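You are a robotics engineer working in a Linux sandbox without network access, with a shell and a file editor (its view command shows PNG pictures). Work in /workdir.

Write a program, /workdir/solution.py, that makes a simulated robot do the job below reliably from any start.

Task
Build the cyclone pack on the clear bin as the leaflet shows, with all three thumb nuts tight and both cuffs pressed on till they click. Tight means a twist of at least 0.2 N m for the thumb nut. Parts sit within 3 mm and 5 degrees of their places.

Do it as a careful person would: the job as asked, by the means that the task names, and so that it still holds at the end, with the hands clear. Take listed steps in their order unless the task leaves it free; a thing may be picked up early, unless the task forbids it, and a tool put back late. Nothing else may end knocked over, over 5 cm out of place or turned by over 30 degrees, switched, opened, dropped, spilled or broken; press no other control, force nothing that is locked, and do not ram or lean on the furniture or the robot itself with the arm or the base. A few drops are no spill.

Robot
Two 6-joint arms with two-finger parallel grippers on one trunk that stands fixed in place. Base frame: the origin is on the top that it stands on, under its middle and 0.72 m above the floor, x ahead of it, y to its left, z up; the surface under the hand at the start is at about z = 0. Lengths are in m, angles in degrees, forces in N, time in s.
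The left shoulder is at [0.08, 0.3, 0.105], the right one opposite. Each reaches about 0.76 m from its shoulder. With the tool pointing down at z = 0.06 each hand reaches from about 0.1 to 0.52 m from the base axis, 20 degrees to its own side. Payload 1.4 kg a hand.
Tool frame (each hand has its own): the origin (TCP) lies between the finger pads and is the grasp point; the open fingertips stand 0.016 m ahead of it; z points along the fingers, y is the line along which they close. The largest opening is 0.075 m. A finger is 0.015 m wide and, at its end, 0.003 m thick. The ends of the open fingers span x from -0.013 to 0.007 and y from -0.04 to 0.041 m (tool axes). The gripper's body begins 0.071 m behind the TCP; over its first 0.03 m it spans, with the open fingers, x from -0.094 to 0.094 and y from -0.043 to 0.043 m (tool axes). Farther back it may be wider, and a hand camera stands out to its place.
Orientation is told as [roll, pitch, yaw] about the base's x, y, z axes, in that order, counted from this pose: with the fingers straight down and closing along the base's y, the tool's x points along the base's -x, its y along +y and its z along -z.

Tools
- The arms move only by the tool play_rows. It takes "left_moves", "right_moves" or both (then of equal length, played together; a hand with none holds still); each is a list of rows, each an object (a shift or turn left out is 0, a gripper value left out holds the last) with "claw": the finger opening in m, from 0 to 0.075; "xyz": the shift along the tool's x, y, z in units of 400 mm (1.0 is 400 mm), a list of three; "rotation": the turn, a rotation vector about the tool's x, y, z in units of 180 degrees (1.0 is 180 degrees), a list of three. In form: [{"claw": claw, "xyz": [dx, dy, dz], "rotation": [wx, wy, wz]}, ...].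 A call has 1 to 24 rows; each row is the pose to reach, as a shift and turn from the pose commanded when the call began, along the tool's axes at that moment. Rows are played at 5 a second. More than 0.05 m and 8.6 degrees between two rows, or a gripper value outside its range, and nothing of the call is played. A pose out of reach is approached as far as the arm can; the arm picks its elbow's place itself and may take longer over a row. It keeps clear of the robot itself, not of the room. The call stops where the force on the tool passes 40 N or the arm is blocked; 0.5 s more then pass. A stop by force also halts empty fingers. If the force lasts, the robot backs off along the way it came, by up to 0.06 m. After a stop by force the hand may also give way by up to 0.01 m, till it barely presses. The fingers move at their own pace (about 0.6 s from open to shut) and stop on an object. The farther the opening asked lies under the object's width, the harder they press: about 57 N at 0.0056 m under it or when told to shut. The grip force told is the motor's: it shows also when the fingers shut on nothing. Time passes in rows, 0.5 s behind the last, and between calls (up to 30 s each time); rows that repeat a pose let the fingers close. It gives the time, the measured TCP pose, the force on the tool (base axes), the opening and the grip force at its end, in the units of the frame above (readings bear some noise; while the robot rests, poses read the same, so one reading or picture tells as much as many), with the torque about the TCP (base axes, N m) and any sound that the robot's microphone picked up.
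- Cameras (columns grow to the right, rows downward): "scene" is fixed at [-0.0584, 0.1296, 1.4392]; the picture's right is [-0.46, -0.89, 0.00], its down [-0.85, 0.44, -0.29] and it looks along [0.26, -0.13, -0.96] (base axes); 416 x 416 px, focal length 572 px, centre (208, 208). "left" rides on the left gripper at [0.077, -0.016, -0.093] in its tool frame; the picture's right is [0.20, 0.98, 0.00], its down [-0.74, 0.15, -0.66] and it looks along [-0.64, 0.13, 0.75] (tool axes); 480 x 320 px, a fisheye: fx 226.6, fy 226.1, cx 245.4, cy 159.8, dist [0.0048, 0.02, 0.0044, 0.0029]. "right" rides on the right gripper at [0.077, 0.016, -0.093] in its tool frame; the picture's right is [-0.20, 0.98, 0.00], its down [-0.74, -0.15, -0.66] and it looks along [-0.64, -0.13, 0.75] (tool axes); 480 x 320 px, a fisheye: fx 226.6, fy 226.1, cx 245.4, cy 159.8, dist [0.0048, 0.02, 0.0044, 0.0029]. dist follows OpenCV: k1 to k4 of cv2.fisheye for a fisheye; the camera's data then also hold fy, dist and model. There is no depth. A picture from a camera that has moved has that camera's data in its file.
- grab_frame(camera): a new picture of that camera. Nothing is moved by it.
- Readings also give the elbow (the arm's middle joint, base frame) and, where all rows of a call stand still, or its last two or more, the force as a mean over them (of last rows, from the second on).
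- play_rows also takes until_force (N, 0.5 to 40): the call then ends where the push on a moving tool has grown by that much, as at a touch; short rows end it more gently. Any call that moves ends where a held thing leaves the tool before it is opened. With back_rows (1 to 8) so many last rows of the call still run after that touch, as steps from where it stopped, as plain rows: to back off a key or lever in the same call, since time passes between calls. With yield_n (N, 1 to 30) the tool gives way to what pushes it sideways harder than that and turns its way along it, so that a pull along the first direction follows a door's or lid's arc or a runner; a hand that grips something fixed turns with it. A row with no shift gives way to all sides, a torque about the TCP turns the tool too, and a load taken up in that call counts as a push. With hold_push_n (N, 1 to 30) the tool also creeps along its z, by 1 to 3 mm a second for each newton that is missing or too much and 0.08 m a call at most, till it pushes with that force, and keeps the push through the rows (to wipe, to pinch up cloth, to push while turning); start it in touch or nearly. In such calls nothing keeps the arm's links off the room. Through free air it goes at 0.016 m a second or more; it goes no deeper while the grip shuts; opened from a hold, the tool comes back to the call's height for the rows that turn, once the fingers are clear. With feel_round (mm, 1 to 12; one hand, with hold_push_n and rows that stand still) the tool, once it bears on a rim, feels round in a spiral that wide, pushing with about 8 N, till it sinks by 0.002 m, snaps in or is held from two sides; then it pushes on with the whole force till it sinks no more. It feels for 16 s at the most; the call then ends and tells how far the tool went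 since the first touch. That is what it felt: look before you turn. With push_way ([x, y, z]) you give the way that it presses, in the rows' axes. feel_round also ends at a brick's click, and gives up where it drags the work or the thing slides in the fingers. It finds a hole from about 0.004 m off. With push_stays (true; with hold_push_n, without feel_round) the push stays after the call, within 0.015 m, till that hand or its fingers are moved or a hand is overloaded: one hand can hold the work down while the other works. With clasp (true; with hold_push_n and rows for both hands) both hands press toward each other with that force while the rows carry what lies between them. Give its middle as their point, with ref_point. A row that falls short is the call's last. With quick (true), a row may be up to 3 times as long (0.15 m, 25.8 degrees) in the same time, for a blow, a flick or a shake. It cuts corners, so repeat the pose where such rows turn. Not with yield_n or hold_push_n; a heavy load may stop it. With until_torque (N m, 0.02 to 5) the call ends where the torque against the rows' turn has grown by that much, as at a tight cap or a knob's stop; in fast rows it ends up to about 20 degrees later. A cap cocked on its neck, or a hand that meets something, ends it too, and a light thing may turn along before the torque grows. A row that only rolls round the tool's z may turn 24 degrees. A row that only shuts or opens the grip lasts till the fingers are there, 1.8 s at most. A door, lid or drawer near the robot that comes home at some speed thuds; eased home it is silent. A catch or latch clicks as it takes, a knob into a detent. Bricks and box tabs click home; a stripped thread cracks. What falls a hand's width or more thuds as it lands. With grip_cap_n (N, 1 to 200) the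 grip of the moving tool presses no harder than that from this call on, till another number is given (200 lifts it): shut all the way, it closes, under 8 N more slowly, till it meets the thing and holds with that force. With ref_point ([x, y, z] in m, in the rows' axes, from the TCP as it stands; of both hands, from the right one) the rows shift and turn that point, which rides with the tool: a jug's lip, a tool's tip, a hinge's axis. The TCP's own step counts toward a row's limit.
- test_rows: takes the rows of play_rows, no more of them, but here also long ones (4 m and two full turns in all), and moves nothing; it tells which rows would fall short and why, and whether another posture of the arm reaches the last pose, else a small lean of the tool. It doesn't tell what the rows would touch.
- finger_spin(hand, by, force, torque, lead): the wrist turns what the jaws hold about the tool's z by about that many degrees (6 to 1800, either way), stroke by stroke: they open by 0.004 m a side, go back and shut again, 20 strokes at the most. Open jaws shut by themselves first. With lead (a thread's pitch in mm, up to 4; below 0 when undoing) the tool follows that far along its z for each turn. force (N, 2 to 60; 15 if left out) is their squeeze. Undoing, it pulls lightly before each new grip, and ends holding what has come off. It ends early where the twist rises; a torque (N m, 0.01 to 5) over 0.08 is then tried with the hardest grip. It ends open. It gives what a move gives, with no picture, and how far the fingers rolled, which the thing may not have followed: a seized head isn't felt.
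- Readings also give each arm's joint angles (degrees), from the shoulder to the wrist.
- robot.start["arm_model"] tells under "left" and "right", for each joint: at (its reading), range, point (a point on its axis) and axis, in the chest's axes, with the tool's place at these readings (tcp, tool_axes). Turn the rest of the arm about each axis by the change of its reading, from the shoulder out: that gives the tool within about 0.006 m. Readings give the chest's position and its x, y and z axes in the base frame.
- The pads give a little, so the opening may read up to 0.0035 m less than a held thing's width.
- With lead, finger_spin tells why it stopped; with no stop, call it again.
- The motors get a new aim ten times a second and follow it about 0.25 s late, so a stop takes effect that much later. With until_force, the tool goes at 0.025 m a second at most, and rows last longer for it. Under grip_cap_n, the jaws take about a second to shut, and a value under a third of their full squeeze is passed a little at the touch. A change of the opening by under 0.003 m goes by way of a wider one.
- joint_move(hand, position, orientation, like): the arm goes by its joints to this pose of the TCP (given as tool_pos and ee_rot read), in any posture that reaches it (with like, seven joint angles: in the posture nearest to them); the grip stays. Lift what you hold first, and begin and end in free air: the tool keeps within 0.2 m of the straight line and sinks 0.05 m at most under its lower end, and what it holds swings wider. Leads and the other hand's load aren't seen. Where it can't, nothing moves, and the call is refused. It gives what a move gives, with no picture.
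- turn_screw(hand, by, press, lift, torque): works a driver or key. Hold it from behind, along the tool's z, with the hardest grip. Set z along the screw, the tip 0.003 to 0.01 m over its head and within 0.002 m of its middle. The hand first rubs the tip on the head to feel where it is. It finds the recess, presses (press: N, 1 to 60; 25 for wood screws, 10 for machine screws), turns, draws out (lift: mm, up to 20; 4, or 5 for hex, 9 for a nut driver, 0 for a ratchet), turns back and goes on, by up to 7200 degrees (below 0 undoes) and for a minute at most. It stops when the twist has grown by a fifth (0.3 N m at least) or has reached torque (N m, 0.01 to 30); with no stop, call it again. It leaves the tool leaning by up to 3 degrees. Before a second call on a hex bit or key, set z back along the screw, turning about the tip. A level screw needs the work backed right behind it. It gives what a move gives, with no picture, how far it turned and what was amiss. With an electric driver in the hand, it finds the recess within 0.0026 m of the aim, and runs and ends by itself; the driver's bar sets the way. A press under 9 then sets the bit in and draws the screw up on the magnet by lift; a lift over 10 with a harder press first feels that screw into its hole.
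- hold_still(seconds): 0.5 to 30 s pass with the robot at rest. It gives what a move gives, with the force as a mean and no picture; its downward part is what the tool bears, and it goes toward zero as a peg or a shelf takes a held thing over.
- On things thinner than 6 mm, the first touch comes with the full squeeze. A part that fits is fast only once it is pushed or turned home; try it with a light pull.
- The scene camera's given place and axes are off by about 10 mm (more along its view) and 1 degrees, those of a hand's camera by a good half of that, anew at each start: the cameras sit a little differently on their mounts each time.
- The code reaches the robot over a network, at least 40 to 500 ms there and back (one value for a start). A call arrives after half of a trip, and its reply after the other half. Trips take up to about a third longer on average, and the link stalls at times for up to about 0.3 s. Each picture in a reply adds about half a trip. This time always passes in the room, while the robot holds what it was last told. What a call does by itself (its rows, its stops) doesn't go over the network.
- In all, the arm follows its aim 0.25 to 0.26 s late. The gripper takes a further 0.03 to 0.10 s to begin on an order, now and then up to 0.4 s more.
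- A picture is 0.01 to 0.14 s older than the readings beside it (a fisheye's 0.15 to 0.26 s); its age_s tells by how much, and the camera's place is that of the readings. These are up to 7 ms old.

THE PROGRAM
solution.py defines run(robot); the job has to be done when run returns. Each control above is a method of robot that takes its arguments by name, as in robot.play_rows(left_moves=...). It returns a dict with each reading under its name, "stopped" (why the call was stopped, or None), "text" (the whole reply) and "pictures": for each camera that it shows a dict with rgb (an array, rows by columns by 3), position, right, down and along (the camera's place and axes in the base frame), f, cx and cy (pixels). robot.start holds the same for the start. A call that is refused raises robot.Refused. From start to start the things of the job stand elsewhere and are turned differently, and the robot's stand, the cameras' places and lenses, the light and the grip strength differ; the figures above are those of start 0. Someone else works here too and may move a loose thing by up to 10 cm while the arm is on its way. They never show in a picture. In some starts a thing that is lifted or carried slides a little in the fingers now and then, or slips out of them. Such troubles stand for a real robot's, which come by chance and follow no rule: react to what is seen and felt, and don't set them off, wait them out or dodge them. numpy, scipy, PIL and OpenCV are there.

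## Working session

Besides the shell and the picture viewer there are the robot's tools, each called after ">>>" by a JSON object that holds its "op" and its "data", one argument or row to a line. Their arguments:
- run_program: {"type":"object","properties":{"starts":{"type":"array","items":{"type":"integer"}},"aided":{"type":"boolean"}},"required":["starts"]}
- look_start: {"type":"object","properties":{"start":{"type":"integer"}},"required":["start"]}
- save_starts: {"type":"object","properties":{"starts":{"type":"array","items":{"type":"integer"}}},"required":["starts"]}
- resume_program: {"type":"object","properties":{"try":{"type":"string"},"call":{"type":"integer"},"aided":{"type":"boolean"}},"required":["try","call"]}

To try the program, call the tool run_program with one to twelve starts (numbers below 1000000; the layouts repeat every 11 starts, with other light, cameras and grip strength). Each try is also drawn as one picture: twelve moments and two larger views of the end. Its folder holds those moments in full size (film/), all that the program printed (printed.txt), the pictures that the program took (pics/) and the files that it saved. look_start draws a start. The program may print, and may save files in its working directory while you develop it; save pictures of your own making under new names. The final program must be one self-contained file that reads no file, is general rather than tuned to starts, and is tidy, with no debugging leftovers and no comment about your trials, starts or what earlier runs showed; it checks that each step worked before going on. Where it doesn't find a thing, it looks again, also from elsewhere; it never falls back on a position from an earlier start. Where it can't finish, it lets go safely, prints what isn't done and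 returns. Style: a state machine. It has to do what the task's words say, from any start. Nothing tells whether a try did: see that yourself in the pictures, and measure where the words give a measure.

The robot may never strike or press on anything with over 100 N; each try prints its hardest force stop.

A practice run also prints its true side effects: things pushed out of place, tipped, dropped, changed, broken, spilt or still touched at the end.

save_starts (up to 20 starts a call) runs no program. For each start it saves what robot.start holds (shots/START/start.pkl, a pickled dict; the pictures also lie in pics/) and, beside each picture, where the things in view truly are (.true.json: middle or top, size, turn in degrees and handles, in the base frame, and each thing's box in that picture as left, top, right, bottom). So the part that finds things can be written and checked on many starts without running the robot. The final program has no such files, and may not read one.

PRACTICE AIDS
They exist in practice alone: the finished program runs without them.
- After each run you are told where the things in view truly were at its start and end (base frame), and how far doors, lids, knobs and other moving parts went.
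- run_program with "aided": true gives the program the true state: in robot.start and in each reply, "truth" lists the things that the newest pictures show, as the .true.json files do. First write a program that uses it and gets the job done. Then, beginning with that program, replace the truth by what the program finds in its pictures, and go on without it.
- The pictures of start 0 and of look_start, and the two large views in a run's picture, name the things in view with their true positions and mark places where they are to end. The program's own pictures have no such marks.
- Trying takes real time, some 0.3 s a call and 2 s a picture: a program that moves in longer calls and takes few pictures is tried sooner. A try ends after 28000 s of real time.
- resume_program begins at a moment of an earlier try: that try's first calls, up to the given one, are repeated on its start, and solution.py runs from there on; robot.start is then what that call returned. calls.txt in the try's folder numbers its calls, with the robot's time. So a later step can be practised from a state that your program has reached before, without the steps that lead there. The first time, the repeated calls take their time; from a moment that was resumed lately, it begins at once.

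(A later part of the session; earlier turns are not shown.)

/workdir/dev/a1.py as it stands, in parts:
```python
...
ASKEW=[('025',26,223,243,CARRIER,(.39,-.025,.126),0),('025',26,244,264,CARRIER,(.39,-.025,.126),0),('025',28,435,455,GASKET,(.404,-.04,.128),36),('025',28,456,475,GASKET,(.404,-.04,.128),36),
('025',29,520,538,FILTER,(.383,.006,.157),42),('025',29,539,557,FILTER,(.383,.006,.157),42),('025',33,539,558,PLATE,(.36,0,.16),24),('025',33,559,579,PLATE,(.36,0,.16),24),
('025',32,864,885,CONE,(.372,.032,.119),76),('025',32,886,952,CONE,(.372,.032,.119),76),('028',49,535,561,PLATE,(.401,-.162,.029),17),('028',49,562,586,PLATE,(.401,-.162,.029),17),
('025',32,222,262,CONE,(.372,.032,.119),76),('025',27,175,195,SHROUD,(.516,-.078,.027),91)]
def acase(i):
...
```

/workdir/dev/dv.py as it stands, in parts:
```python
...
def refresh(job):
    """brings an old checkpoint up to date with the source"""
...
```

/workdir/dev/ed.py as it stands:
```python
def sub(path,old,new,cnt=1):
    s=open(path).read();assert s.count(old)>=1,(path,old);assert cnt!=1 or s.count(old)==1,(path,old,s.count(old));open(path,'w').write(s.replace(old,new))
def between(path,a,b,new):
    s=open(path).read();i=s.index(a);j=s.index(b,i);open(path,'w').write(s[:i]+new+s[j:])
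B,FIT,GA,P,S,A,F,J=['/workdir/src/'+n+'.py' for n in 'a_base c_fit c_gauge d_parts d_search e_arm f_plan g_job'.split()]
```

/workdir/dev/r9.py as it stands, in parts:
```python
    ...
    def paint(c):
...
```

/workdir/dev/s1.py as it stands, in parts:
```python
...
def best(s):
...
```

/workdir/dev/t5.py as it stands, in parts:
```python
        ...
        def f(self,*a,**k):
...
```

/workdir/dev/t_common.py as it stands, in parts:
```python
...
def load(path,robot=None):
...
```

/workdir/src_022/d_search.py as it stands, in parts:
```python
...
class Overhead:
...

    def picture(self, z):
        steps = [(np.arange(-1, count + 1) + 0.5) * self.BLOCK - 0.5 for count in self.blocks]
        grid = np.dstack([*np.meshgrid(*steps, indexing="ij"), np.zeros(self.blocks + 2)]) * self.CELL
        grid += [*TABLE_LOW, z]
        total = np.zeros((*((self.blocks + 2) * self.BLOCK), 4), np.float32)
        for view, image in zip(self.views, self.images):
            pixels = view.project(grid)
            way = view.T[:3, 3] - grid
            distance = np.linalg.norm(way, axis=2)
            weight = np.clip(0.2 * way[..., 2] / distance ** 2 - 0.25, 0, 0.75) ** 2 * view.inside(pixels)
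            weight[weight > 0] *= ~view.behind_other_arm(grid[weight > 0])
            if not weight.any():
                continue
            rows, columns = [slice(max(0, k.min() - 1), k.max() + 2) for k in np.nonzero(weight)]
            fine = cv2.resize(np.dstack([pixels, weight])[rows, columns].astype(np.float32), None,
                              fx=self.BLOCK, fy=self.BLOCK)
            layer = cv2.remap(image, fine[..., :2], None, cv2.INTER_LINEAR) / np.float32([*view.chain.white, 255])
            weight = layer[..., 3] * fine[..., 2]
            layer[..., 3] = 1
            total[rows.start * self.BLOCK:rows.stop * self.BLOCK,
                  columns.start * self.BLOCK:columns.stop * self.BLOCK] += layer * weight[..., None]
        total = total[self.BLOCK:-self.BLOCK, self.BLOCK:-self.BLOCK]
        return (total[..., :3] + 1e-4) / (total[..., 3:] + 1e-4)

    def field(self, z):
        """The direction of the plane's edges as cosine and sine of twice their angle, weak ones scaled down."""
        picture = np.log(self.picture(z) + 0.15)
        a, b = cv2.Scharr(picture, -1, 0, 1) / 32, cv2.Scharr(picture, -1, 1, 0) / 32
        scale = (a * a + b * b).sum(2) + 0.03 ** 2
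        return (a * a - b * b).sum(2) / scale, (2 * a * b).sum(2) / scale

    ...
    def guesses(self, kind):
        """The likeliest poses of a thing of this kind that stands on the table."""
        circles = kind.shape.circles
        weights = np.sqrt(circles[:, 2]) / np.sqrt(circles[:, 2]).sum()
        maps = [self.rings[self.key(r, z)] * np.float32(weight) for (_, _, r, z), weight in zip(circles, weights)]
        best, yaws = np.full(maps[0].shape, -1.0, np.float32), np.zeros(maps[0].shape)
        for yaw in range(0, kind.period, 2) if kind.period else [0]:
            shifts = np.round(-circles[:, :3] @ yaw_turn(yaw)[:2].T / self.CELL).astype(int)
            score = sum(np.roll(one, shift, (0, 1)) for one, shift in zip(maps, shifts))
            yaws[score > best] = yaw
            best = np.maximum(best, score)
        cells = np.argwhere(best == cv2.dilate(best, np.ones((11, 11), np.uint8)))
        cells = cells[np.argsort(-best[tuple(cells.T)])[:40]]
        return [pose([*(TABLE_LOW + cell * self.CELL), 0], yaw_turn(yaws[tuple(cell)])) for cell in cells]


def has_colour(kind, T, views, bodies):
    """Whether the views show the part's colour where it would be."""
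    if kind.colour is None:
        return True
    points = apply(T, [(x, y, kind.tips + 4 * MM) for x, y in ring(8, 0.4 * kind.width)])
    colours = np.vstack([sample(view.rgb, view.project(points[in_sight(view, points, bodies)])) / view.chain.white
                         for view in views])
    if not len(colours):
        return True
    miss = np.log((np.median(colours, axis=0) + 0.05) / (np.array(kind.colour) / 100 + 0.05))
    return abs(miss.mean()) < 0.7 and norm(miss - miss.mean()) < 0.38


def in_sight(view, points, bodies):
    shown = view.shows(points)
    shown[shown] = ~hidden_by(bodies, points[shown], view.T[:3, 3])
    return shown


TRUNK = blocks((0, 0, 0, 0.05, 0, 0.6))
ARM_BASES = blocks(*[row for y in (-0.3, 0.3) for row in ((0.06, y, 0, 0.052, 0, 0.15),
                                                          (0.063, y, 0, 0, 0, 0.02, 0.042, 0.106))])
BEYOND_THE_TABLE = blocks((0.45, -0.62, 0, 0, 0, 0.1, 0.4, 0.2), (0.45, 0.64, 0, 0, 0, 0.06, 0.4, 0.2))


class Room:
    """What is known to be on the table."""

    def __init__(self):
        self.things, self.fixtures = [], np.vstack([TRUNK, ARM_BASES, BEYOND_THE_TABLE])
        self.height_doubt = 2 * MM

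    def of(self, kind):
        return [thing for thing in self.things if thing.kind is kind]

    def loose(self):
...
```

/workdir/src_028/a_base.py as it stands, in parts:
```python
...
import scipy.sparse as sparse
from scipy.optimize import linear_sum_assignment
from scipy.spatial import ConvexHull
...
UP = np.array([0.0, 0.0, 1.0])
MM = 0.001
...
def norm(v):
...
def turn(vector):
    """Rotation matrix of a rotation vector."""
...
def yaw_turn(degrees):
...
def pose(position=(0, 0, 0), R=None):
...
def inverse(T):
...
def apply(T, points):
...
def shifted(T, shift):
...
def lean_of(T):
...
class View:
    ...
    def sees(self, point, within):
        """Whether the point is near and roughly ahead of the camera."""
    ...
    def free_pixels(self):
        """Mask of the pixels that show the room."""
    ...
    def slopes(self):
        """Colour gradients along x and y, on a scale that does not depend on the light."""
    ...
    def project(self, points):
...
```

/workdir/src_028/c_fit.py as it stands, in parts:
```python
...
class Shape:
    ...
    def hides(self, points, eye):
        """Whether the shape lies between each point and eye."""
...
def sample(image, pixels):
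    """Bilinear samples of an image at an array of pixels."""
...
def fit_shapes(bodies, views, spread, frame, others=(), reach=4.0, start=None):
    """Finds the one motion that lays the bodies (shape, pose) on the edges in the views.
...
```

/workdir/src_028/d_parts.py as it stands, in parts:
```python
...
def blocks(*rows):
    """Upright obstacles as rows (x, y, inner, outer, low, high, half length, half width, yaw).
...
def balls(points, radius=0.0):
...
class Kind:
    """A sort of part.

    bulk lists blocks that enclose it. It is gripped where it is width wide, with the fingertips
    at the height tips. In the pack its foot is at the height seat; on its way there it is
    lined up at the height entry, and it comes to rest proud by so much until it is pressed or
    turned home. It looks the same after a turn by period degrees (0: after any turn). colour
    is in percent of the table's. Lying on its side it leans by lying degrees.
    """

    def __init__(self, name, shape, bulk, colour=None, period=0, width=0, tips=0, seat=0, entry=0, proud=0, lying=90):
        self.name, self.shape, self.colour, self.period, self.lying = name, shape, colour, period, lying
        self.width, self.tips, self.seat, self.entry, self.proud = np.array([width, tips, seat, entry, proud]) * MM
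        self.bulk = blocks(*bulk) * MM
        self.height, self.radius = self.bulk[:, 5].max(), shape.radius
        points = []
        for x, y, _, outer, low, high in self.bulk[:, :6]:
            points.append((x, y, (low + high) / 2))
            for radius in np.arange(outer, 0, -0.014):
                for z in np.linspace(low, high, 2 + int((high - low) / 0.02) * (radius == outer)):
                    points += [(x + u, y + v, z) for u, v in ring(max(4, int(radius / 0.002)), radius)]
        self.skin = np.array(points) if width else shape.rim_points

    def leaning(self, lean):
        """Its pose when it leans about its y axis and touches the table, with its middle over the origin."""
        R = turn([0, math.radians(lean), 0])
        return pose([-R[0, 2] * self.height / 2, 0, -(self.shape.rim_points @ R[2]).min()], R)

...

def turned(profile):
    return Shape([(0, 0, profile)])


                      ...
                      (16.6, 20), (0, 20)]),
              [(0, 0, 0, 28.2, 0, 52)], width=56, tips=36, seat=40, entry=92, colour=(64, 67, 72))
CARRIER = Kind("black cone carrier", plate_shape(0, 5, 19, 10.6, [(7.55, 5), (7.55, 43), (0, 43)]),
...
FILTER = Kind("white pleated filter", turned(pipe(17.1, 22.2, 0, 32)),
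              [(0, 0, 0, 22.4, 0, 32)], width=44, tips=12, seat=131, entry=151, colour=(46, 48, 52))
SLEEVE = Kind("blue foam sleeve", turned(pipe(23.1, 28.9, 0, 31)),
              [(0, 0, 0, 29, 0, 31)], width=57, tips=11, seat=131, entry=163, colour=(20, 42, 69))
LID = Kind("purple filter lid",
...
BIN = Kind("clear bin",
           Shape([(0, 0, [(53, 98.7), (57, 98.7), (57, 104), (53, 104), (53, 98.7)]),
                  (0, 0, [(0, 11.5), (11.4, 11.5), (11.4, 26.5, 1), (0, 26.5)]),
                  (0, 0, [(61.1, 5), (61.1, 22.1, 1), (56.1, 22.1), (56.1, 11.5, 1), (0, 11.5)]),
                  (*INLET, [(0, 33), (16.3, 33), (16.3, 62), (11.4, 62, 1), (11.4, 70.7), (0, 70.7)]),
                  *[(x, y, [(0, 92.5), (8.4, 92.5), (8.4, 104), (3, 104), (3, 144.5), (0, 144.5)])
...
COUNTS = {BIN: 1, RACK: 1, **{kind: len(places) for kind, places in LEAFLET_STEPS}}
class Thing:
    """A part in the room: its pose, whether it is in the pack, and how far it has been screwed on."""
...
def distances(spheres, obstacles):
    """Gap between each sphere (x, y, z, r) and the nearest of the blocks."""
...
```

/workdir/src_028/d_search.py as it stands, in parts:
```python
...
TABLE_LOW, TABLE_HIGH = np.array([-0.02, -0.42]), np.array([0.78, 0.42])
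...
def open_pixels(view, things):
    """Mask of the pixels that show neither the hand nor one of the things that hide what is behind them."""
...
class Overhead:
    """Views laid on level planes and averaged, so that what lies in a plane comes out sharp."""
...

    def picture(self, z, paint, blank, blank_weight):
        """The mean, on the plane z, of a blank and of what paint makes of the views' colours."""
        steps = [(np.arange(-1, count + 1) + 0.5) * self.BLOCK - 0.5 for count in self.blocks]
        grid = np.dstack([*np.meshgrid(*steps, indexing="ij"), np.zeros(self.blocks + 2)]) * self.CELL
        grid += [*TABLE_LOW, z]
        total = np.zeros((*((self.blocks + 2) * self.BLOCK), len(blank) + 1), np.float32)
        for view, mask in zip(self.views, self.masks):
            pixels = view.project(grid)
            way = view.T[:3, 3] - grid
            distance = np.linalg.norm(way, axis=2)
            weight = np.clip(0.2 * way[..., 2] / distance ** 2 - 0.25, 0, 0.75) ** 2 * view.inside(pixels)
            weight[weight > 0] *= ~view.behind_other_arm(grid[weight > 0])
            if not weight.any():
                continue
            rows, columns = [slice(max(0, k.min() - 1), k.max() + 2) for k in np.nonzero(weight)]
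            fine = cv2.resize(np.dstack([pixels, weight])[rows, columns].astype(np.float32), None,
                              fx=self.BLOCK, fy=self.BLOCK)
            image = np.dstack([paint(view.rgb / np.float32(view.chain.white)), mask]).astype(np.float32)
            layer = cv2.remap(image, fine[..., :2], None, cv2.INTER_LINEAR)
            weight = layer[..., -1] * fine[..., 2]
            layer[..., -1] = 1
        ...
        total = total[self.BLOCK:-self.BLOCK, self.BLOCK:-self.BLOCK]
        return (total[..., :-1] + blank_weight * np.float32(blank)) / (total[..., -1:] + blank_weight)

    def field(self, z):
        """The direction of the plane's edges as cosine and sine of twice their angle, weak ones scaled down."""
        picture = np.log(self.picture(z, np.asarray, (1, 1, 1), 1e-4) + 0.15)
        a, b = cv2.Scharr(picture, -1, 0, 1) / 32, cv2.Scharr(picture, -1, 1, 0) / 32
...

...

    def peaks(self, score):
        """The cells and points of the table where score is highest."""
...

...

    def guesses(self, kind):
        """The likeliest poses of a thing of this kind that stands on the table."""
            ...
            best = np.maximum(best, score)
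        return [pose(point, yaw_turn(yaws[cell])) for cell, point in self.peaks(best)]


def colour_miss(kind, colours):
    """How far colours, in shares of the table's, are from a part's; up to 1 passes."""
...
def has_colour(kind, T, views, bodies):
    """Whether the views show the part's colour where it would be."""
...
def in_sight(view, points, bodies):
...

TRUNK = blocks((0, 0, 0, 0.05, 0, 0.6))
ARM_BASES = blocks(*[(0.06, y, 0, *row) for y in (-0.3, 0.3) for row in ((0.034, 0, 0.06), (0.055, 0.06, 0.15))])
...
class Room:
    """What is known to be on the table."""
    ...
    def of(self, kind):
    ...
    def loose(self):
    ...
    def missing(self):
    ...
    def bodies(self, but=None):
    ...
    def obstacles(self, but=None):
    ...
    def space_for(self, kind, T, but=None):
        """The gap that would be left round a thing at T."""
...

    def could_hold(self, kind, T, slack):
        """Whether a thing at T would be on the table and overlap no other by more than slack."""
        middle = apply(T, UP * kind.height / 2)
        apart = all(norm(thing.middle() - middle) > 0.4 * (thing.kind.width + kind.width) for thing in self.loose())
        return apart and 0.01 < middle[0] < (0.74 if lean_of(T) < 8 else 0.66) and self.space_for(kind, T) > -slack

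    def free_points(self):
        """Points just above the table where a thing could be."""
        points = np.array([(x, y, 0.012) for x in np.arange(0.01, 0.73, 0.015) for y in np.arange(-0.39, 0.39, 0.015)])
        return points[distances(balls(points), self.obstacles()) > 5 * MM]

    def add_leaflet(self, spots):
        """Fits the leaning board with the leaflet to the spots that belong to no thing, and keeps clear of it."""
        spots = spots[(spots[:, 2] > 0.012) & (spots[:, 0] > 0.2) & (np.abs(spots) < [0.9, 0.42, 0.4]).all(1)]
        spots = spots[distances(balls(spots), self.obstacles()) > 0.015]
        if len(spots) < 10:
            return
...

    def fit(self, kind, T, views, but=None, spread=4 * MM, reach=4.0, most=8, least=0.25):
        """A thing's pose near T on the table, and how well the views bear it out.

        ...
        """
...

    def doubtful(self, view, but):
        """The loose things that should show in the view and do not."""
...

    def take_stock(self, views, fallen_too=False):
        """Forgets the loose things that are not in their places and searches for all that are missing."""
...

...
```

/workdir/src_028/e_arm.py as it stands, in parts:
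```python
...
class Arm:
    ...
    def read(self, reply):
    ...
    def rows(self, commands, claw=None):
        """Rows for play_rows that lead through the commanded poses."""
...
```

```bash
cd /workdir; cat > /tmp/e2.py <<'EOF'
exec(open('/workdir/dev/ed.py').read())
# Overhead: only colour pictures remain
between(S,'''    def picture(self, z, paint, blank, blank_weight):''','''        steps = [(np.arange(-1''','''    def picture(self, z):
        """The mean of the views on the plane z, in shares of the table's colour."""
''')
sub(S,"self.BLOCK), len(blank) + 1), np.float32)","self.BLOCK), 4), np.float32)")
sub(S,"np.dstack([paint(view.rgb / np.float32(view.chain.white)), mask])","np.dstack([view.rgb / view.chain.white, mask])")
sub(S,"return (total[..., :-1] + blank_weight * np.float32(blank)) / (total[..., -1:] + blank_weight)","return (total[..., :-1] + 1e-4) / (total[..., -1:] + 1e-4)")
sub(S,"self.picture(z, np.asarray, (1, 1, 1), 1e-4)","self.picture(z)")
between(S,'''    def peaks(self, score):''','''    def guesses(self, kind):''','')
sub(S,'''        return [pose(point, yaw_turn(yaws[cell])) for cell, point in self.peaks(best)]
''','''        cells = np.argwhere(best == cv2.dilate(best, np.ones((11, 11), np.uint8)))
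        cells = cells[np.argsort(-best[tuple(cells.T)])[:40]]
        return [pose([*(TABLE_LOW + cell * self.CELL), 0], yaw_turn(yaws[tuple(cell)])) for cell in cells]


class Hunt:
    """Searches for a part that may lie any way up, on the table or on something else."""

    CELL = 6 * MM

    def __init__(self, room, kind, views):
        self.room, self.kind, self.views, self.obstacles = room, kind, views, room.obstacles()
        self.reach = 9 * MM + 0.4 * max(kind.radius, kind.height / 2)
        alike = room.of(kind) + [thing for thing in room.loose()
                                 if colour_miss(kind, np.array(thing.kind.colour) / 100) < 1.3]
        self.colour_maps, self.edge_maps = [], {}
        for view in views:
            like = np.exp(-colour_miss(kind, view.rgb / view.chain.white) ** 2).astype(np.float32)
            a, b = np.split(view.slopes() / np.float32(20), 2, 2)
            strength, mask = (a * a + b * b).sum(2), open_pixels(view, alike)
            busy = cv2.GaussianBlur(np.sqrt(strength), (0, 0), 3) ** 2
            colour = np.dstack([np.log(like * busy / (busy + 16) + 0.1) * mask, mask])
            weight = cv2.dilate(like, np.ones((5, 5), np.uint8)) * view.free_pixels() / (strength + 64)
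            edges = np.dstack([(a * a - b * b).sum(2) * weight, (2 * a * b).sum(2) * weight])
            self.colour_maps.append(cv2.GaussianBlur(colour, (0, 0), 2))
            self.edge_maps[view] = cv2.GaussianBlur(edges, (0, 0), 2.2 if kind.period else 1.6)

    def votes(self, points):
        """How well the views agree that the part's colour is at each of the points that are free, but not in the air."""
        total = np.full((len(points), 2), [math.log(0.13), 1.0])
        for view, colours in zip(self.views, self.colour_maps):
            near = np.clip(3 - np.linalg.norm(points - view.T[:3, 3], axis=1) / 0.16, 0, 1)
            total += sample(colours, view.project(points)) * near[:, None]
        votes = (np.exp(total[:, 0] / total[:, 1]) - 0.1) ** 2 * (total[:, 1] > 2.2)
        some = np.flatnonzero(votes > 0.003)
        if len(some):
            gaps = distances(balls(points[some]), self.obstacles)
            votes[some] *= (gaps > 4 * MM) & (np.minimum(gaps, points[some, 2]) < 0.045)
        return votes

    def centres(self, count):
        """The points round which there is most of the part's colour."""
        grid = np.mgrid[2:116, -65:66, 1:35].T * self.CELL
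        votes = np.array([self.votes(layer.reshape(-1, 3)) for layer in grid]).reshape(grid.shape[:3])
        votes = gaussian_filter(votes, 0.35 * self.kind.radius / self.CELL, mode="constant")
        for _ in range(count):
            centre = grid[np.unravel_index(votes.argmax(), votes.shape)]
            votes[np.linalg.norm(grid - centre, axis=3) < 1.2 * self.reach] = 0
            yield centre

    def outline(self, view, T):
        """Some edge points of the part at T that show in the view, and their doubled directions as complex numbers."""
        shape, eye = self.kind.shape, apply(inverse(T), view.T[:3, 3])
        points, ways = shape.edges(eye)
        keep = np.flatnonzero(np.abs((points * ways)[:, :2].sum(1)) < 1e-6)
        keep = keep[::1 + len(keep) // 70]
        keep = keep[~shape.hides(points[keep], eye)]
        points, ahead = apply(T, points[keep]), apply(T, points[keep] + ways[keep] * MM)
        along = (view.project(ahead) - view.project(points)) @ [1, 1j]
        return points, (-(along / abs(along)) ** 2).astype(np.complex64)

    def poses_near(self, centre):
        """For each slant of the part, its best pose near centre with the score of its outline."""
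        kind, cell = self.kind, self.reach / (10 if self.kind.period else 7)
        span = int((math.hypot(kind.radius, kind.height / 2) + self.reach) / cell) + 2
        grid = np.mgrid[-span:span + 1, -span:span + 1, -span:span + 1].T.reshape(-1, 3) * cell
        middles = np.flatnonzero(np.linalg.norm(grid, axis=1) <= self.reach)
        middles = middles[distances(balls(centre + grid[middles]), self.obstacles) > 0]
        views = nearest_views(self.views, centre, self.room.bodies())[:5]
        fields = [sample(self.edge_maps[view], view.project(centre + grid)).view(np.complex64)[:, 0] for view in views]
        for R in kind.slants() if len(middles) and len(views) > 1 else []:
            T, score, count = pose(centre - R[:, 2] * kind.height / 2, R), 0, 40
            for view, field in zip(views, fields):
                points, ways = self.outline(view, T)
                offsets = np.round((points - centre) / cell).astype(int) @ (2 * span + 1) ** np.arange(3)
                score, count = score + (field[middles[:, None] + offsets] @ ways.conj()).real, count + len(points)
            yield shifted(T, grid[middles[score.argmax()]]), score.max() / count

    def guesses(self):
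        """The likeliest poses of the part."""
        kind = self.kind
        found = sorted((pair for centre in self.centres(7) for pair in self.poses_near(centre)), key=lambda p: -p[1])
        poses = [T for T, _ in found[:60] if self.room.could_hold(kind, T, 12 * MM)][:3 if kind.period else 16]
        return [T @ pose(R=yaw_turn(yaw)) for T in poses for yaw in range(0, kind.period or 1, 15)]
''')
sub(S,'''TRUNK = blocks(''','''def nearest_views(views, point, bodies):
    """The views that show a point, the nearest first."""
    views = [view for view in views if view.sees(point, 0.5) and in_sight(view, point[None], bodies)[0]]
    return sorted(views, key=lambda view: norm(view.T[:3, 3] - point))


TRUNK = blocks(''')
between(S,'''    def could_hold(self''','''    def add_leaflet(''','''    def could_hold(self, kind, T, slack):
        """Whether a thing at T would be on the table and overlap no other by more than slack."""
        middle = apply(T, UP * kind.height / 2)
        apart = all(norm(thing.middle() - middle) > 0.4 * (thing.kind.width + kind.width) for thing in self.loose())
        within = 0.01 < middle[0] < (0.74 if lean_of(T) < 8 else 0.66) and kind.lowest(T) > -slack - 4 * MM
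        return apart and within and self.space_for(kind, T) > -slack

    def free_points(self):
        """Points just above the table, or above the pack, where a thing could be."""
        points = np.array([(x, y, 0.012) for x in np.arange(0.01, 0.73, 0.015) for y in np.arange(-0.39, 0.39, 0.015)])
        for pack in self.of(BIN):
            points[np.linalg.norm(points - pack.T[:3, 3], axis=1) < 0.075, 2] = 0.155
        return points[distances(balls(points), self.obstacles()) > 5 * MM]

''')
between(S,'''    def fit(self, kind, T, views''','''    def doubtful(''','''    def fit(self, kind, T, views, but=None, spread=4 * MM, reach=4.0, most=8, least=0.25, free=False):
        """A thing's pose near T, and how well the views bear it out. Unless free, it keeps its height and lean.

        The answer is None if the views together show fewer edges than the share least of the thing's own.
        """
        middle, others = apply(T, UP * kind.height / 2), self.bodies(but)
        views = nearest_views(views, middle, others)[:most]
        turning = 0.15 if 8 < lean_of(T) < 172 else 0.05 * bool(kind.period)
        frame, spreads = pose(middle), [spread, spread, self.height_doubt, 0, 0, turning]
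        if free:
            frame, spreads = pose(middle, T[:3, :3]), [spread, spread, spread, 0.2, 0.2, 0.2 * bool(kind.period)]
        fit = fit_shapes([(kind.shape, T)], views, spreads, frame, others, reach)
        if fit.count < least * len(kind.shape.edges(np.array([0.2, 0, 0.3]))[0]):
            return T, None
        return fit.T @ T, fit.quality * has_colour(kind, fit.T @ T, views, others)

    def refined(self, kind, guesses, views, *reaches, **options):
        """The guesses fitted with ever less reach, the better half kept each time."""
        for reach in reaches:
            fits = [self.fit(kind, T, views, None, reach * MM, reach, 5, 1.0, **options) for T in guesses]
            guesses = [T for T, _ in sorted(fits, key=lambda fit: -(fit[1] or 0))][:(len(fits) + 1) // 2]
        return guesses

''')
between(S,'''    def take_stock(self''','''@@END''','') if 0 else None
t=open(S).read();k=t.index('    def take_stock(self')
t=t[:k]+'''    def take_stock(self, views, all_views=()):
        """Forgets the loose things that are not in their places and searches for all that are missing.

        In all_views it also searches for parts that do not stand on the table.
        """
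        for thing in self.loose():
            quality = self.fit(thing.kind, thing.T, views, thing, MM)[1]
            if quality is not None and quality < 0.22:
                self.things.remove(thing)
        kinds = sorted(self.missing(), key=lambda kind: -kind.radius)
        overhead = Overhead(views, kinds, self.things)
        standing = [overhead.guesses(kind) for kind in kinds]
        overhead.rings.clear()
        for kind, guesses in zip(kinds, standing):
            guesses = [T for T in guesses if self.could_hold(kind, T, 4 * MM)][:COUNTS[kind] - len(self.of(kind)) + 4]
            fits = [(*self.fit(kind, T, all_views or views, least=1.0), 0.0, 3 * MM) for T in guesses]
            self.adopt(kind, fits + (self.fallen_fits(kind, all_views) if all_views and kind.width else []))
        for view in [*views, *all_views]:
            view.gradient = None

    def fallen_fits(self, kind, views):
        """Fits (pose, quality, handicap, slack) of a part that lies on the table or rests on something else."""
        guesses = Hunt(self, kind, views).guesses()
        askew = self.refined(kind, guesses, views, 6, 4, free=True)
        fits = [self.fit(kind, T, views, None, 3 * MM, 3, least=2.0, free=True) for T in askew]
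        fits = [(kind.levelled(T), quality, 0.05, 10 * MM) for T, quality in fits]
        rests = [rest for T in askew + guesses[:6] if kind.lowest(T) < 9 * MM for rest in kind.rests_like(T)]
        return fits + [(*self.fit(kind, T, views, least=1.0), 0.015 * (lean_of(T) > 172), 3 * MM)
                       for T in self.refined(kind, rests, views, 6)]

    def adopt(self, kind, fits):
        """Takes the fits that the views bear out best for things."""
        for T, quality, handicap, slack in sorted(fits, key=lambda fit: fit[2] - (fit[1] or 0)):
            if (quality or 0) - handicap > 0.3 and kind in self.missing() and self.could_hold(kind, T, slack):
                self.things.append(Thing(kind, T))
'''
open(S,'w').write(t)
sub(B,"from scipy.optimize import","from scipy.ndimage import gaussian_filter\nfrom scipy.optimize import")
between(P,'''    def leaning(self, lean):''','''def turned(profile):''','''    def lowest(self, T):
        return apply(T, self.shape.rim_points)[:, 2].min()

    def leaning(self, lean):
        """Its pose when it leans about its y axis and touches the table, with its middle over the origin."""
        R = turn([0, math.radians(lean), 0])
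        return pose([-R[0, 2] * self.height / 2, 0, -self.lowest(pose(R=R))], R)

    def sway(self):
        """A lean from which it is sure to drop back on its foot."""
        foot = self.shape.rim_points[self.shape.rim_points[:, 2] < MM]
        return 0 if self.period else 0.4 * math.degrees(math.atan2(np.linalg.norm(foot, axis=1).max(), self.height / 2))

    def slants(self):
        """Turns that take its axis, in even steps, to all directions in which it is worth looking for."""
        step, most = (10, 40) if self.period else (20, 100 if self.two_way else 180)
        for lean in range(0, most + 1, step):
            count = max(1, round(360 / step * math.sin(math.radians(lean))))
            yield from (yaw_turn(360 * k / count) @ turn([0, math.radians(lean), 0]) for k in range(count))

    def levelled(self, T):
        """The pose T, with a round part spun so that its y axis is level."""
        return T if self.period else T @ pose(R=yaw_turn(math.degrees(math.atan2(-T[2, 1], -T[2, 0]))))

    def rests_like(self, T):
        """The poses in which a round part could rest on the table near T, with either end first."""
        spot = pose(apply(T, UP * self.height / 2) * [1, 1, 0], yaw_turn(math.degrees(math.atan2(T[1, 2], T[0, 2]))))
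        if 45 < lean_of(T) < 135:
            return [spot @ pose(R=yaw_turn(yaw)) @ self.leaning(self.lying) for yaw in (0, 180)]
        return [] if self.period else [spot] + [spot @ self.leaning(180)] * (not self.two_way)


''')
sub(P,'''    is in percent of the table's. Lying on its side it leans by lying degrees.
''','''    is in percent of the table's. Lying on its side it leans by lying degrees. If two_way, its
    ends are alike.
''')
sub(P,'''    def __init__(self, name, shape, bulk, colour=None, period=0, width=0, tips=0, seat=0, entry=0, proud=0, lying=90):
        self.name, self.shape, self.colour, self.period, self.lying = name, shape, colour, period, lying
''','''    def __init__(self, name, shape, bulk, colour=None, period=0, width=0, tips=0, seat=0, entry=0, proud=0,
                 lying=90, two_way=False):
        self.name, self.shape, self.colour = name, shape, colour
        self.period, self.lying, self.two_way = period, lying, two_way
''')
sub(P,"entry=92, colour","entry=92, two_way=True, colour")
sub(P,"entry=151, colour","entry=151, two_way=True, colour")
sub(P,"seat=131, entry=163, colour=(20","seat=131, entry=163, two_way=True, colour=(20")
EOF
python3 /tmp/e2.py; cat > dev/a6.py <<'EOF'
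exec(open('/workdir/dev/a1.py').read())
log=[];adopt0=Room.adopt
def adopt(self,kind,fits):
    log.append((kind,[f for f in fits if self.could_hold(kind,f[0],f[3])]));adopt0(self,kind,fits)
Room.adopt=adopt
for i in map(int,sys.argv[1:]):
    job,R,V,kind,p,lean=acase(i);log.clear();t=time.process_time()
    if i<100: p=apply(pickle.load(open('dev/askew.pkl','rb'))[ASKEW[i][:2]],UP*kind.height/2)
    if i>=100 or ASKEW[i][0]=='025': refresh(job)
    before=list(R.things);R.take_stock(V[-12:],V[-18:]);t=time.process_time()-t
    fits=[f for k,f in log if k is kind][0];rows=[]
    for T,q,h,s in sorted(fits,key=lambda f:f[2]-(f[1] or 0)):
        l=lean_of(T);d=norm(apply(T,UP*kind.height/2)-p)*1e3;key=(h,round(l/30),d<20,round(math.atan2(T[1,2],T[0,2])/1.57) if 8<l<172 and d<20 else 0)
        if key not in[r[0] for r in rows]: rows.append((key,f'{"F" if h>.04 else ""}d{d:.0f} l{l:.0f} q{q or 0:.2f}'))
    new=[x for x in R.things if x not in before];ok=any(x.kind is kind and norm(x.middle()-p)<0.012 and abs(lean_of(x.T)-lean)<6 for x in new)
    print(f'{i:3d}','ok  ' if ok else 'FAIL',kind.name[-6:],f'{lean:3d}',f'{t:.0f}s',' | '.join(r[1] for r in rows[:4]),[(x.kind.name[-5:],x.middle().round(3).tolist(),round(lean_of(x.T))) for x in new if not(x.kind is kind and norm(x.middle()-p)<0.012)] or '',flush=True)
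EOF
python3 dev/a6.py 0 2 4 6 8 10 12 $(seq 100 2 135) > /tmp/o1 2>&1 & python3 dev/a6.py 1 3 5 7 9 11 13 $(seq 101 2 135) > /tmp/o2 2>&1; wait; cat /tmp/o1 /tmp/o2 | sort -n | cut -c1-230
```

```text
  0 ok   arrier   0 16s Fd0 l0 q0.46 | d270 l0 q0.00 
  1 FAIL arrier   0 13s d360 l0 q0.00 | Fd6 l0 q0.00 
  2 ok   gasket  36 14s Fd1 l36 q0.44 | d251 l0 q0.00 
  3 FAIL gasket  36 18s d333 l0 q0.00 | Fd1 l36 q0.00 
  4 FAIL filter  42 9s d265 l0 q0.00 
  5 FAIL filter  42 7s d268 l0 q0.20 | Fd151 l77 q0.00 | Fd148 l18 q0.00 
  6 FAIL  plate  24 13s Fd0 l9 q0.37 | d255 l0 q0.10 
  7 FAIL  plate  24 11s d357 l0 q0.14 | Fd11 l24 q0.00 
  8 FAIL e cone  76 10s d464 l0 q0.00 | Fd54 l118 q0.00 | Fd43 l140 q0.00 
  9 FAIL e cone  76 12s Fd248 l70 q0.30 | Fd40 l178 q0.30 | Fd251 l34 q0.28 | d259 l0 q0.18 
 10 ok    plate  17 26s Fd0 l17 q0.49 | d11 l0 q0.15 | d42 l0 q0.07 
 11 FAIL  plate  17 22s d40 l0 q0.14 | d13 l0 q0.00 | Fd37 l21 q0.00 
 12 FAIL e cone  76 12s Fd221 l146 q0.29 | Fd228 l117 q0.27 | Fd262 l60 q0.24 | d256 l0 q0.18 
 13 ok   shroud  91 20s d0 l90 q0.44 | Fd1 l93 q0.48 | d81 l0 q0.21 
100 ok   e cone  75 14s d1 l75 q0.37 | Fd1 l76 q0.37 | d174 l0 q0.00 
101 FAIL mb nut   0 22s d1 l180 q0.40 | Fd1 l166 q0.41 | Fd3 l5 q0.41 | d1 l0 q0.34 [(' cone', [0.469, -0.346, 0.01], 75)]
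102 FAIL t cuff   0 30s d0 l180 q0.34 | d1 l0 q0.32 | Fd1 l177 q0.35 | Fd1 l5 q0.32 [(' cone', [0.468, -0.346, 0.01], 75), ('b nut', [0.545, -0.383, 0.008], 180)]
103 ok   mb nut   0 9s d0 l0 q0.60 | d262 l0 q0.16 
104 ok   t cuff  90 13s d1 l90 q0.34 | Fd2 l82 q0.37 | Fd1 l91 q0.35 | d1 l90 q0.30 
105 ok   t cuff   0 12s d1 l0 q0.41 | Fd1 l3 q0.44 | d282 l0 q0.00 
106 ok   t tube   0 18s d1 l0 q0.51 | Fd1 l0 q0.51 | d222 l0 q0.00 
107 ok   filter  90 10s d3 l90 q0.43 | d3 l90 q0.43 | Fd3 l89 q0.43 | Fd3 l91 q0.43 
108 FAIL filter  90 17s d25 l0 q0.13 | Fd164 l18 q0.14 | Fd187 l101 q0.00 
109 ok   filter  90 27s Fd6 l94 q0.38 | Fd6 l85 q0.38 | d4 l90 q0.28 | d4 l90 q0.28 [(' cone', [0.161, 0.038, 0.021], 0)]
110 ok   e cone   0 29s d1 l0 q0.45 | Fd1 l1 q0.45 | d201 l0 q0.00 [('ilter', [0.201, 0.071, 0.017], 94)]
111 ok   mb nut   0 26s d1 l0 q0.61 | d193 l0 q0.20 | Fd282 l61 q0.23 
112 ok   sleeve  90 16s d2 l90 q0.48 | d2 l90 q0.47 | Fd2 l89 q0.51 | Fd2 l91 q0.51 
113 ok   sleeve   0 14s d1 l0 q0.54 | Fd1 l1 q0.55 | d187 l0 q0.00 
114 ok   mb nut  90 16s d1 l90 q0.50 | Fd1 l90 q0.51 | d2 l90 q0.34 | d1 l90 q0.29 
115 ok   mb nut  90 22s d1 l90 q0.46 | d1 l90 q0.44 | Fd1 l93 q0.48 | Fd1 l89 q0.44 
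116 ok   mb nut  90 15s d3 l90 q0.49 | Fd2 l86 q0.51 | d0 l90 q0.43 | Fd0 l91 q0.43 
117 ok   mb nut  90 23s d3 l90 q0.54 | Fd3 l89 q0.54 | d0 l90 q0.46 | Fd0 l90 q0.46 
118 FAIL mb nut 180 17s Fd5 l5 q0.51 | d2 l180 q0.47 | Fd2 l177 q0.49 | d3 l0 q0.36 
119 ok   t cuff   0 20s d1 l0 q0.42 | Fd1 l3 q0.46 | d282 l0 q0.00 
120 ok   shroud  90 12s d2 l90 q0.39 | d2 l90 q0.36 | Fd2 l90 q0.37 | d28 l0 q0.19 
121 ok   shroud  90 12s d3 l90 q0.49 | d3 l90 q0.48 | Fd3 l91 q0.49 | Fd7 l86 q0.32 
122 ok   shroud  90 32s d6 l90 q0.44 | Fd6 l90 q0.44 | d7 l90 q0.39 | Fd7 l90 q0.38 
123 ok   shroud  90 40s d7 l90 q0.46 | d7 l90 q0.42 | Fd7 l90 q0.46 | d32 l0 q0.12 [('b nut', [0.331, -0.116, 0.008], 0)]
124 ok   shroud  90 32s d7 l90 q0.39 | d7 l90 q0.34 | Fd7 l90 q0.38 | Fd7 l90 q0.35 
125 ok   t cuff   0 44s d1 l0 q0.47 | Fd1 l1 q0.47 | d236 l0 q0.00 
126 ok   e cone   0 40s d5 l0 q0.70 | d311 l0 q0.00 | Fd5 l0 q0.00 [('b nut', [0.33, -0.115, 0.007], 0)]
127 ok   t tube  99 20s d1 l99 q0.41 | Fd1 l97 q0.41 | d33 l0 q0.11 
128 ok   t tube  99 14s Fd3 l98 q0.48 | d1 l99 q0.42 | d265 l0 q0.00 
129 ok   t tube  99 20s d2 l99 q0.54 | Fd2 l97 q0.57 | d22 l0 q0.08 
130 FAIL mb nut   0 32s Fd2 l131 q0.41 | Fd1 l156 q0.41 | d2 l180 q0.35 | Fd5 l8 q0.39 [(' cone', [0.213, 0.042, 0.007], 76)]
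131 ok   mb nut   0 24s d1 l0 q0.42 | Fd170 l129 q0.27 | Fd149 l40 q0.26 | d374 l0 q0.08 [(' cone', [0.231, 0.01, 0.052], 172)]
132 ok   e cone  75 33s Fd4 l76 q0.52 | d3 l75 q0.46 | d66 l0 q0.00 [('b nut', [0.2, 0.109, 0.006], 131)]
133 FAIL mb nut  90 14s d7 l0 q0.33 | Fd125 l43 q0.27 | Fd195 l50 q0.23 | d291 l0 q0.08 
134 ok   filter   0 14s d1 l0 q0.48 | Fd1 l2 q0.50 | d323 l0 q0.23 
135 FAIL t cuff   0 14s d3 l180 q0.35 | Fd3 l177 q0.37 | d1 l0 q0.26 | d300 l0 q0.00 
```

```bash
cd /workdir; wc -l src/*.py; diff -rq src src_028; cat mk.sh; ls dev | head -100
```

```text
   382 src/a_base.py
   226 src/c_fit.py
   231 src/c_gauge.py
   224 src/d_parts.py
   338 src/d_search.py
   227 src/e_arm.py
   265 src/f_plan.py
   616 src/g_job.py
  2509 total
Files src/a_base.py and src_028/a_base.py differ
Files src/d_parts.py and src_028/d_parts.py differ
Files src/d_search.py and src_028/d_search.py differ
#!/bin/bash
# usage: mk.sh tail-file "python assignments"
cat src/*.py dev/t_common.py $1 > solution.py; echo -e "$2" >> solution.py; python3 -m py_compile solution.py
a1.py
a2.py
a3.py
a4.py
a5.py
a6.py
an1.py
askew.pkl
ba.py
ba0.pkl
ba1.pkl
ba10.pkl
ba2.pkl
ba3.pkl
ba4.pkl
ba5.pkl
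ba6.pkl
ba7.pkl
ba8.pkl
ba9.pkl
bb0.pkl
bb1.pkl
bb10.pkl
bb2.pkl
bb3.pkl
bb4.pkl
bb5.pkl
bb6.pkl
bb7.pkl
bb8.pkl
bb9.pkl
bc0.pkl
bc1.pkl
bc10.pkl
bc2.pkl
bc3.pkl
bc4.pkl
bc5.pkl
bc6.pkl
bc7.pkl
bc8.pkl
bc9.pkl
c1.py
c2.py
c3.py
c4.py
c5.py
c6.py
c7.py
c8.py
c9.py
cal0.pkl
cases.py
ctx.sh
drops.txt
dv.py
e1.py
e2.py
ed.py
f1.py
f2.py
g1.py
g10.py
g2.py
g3.py
g4.py
g5.py
g6.py
g7.py
g8.py
g9.py
gba.py
h1.py
h2.py
h3.py
h4.py
h5.py
k1.py
k2.py
k3.py
kfit.py
kin0.py
l1.py
lib0.py
lv.py
mc.py
mont.py
o0.pkl
p1.py
p2.py
p3.py
p4.py
p5.py
p6.py
p7.py
q1.py
q10.py
q11.py
q12.py
q2.py
```

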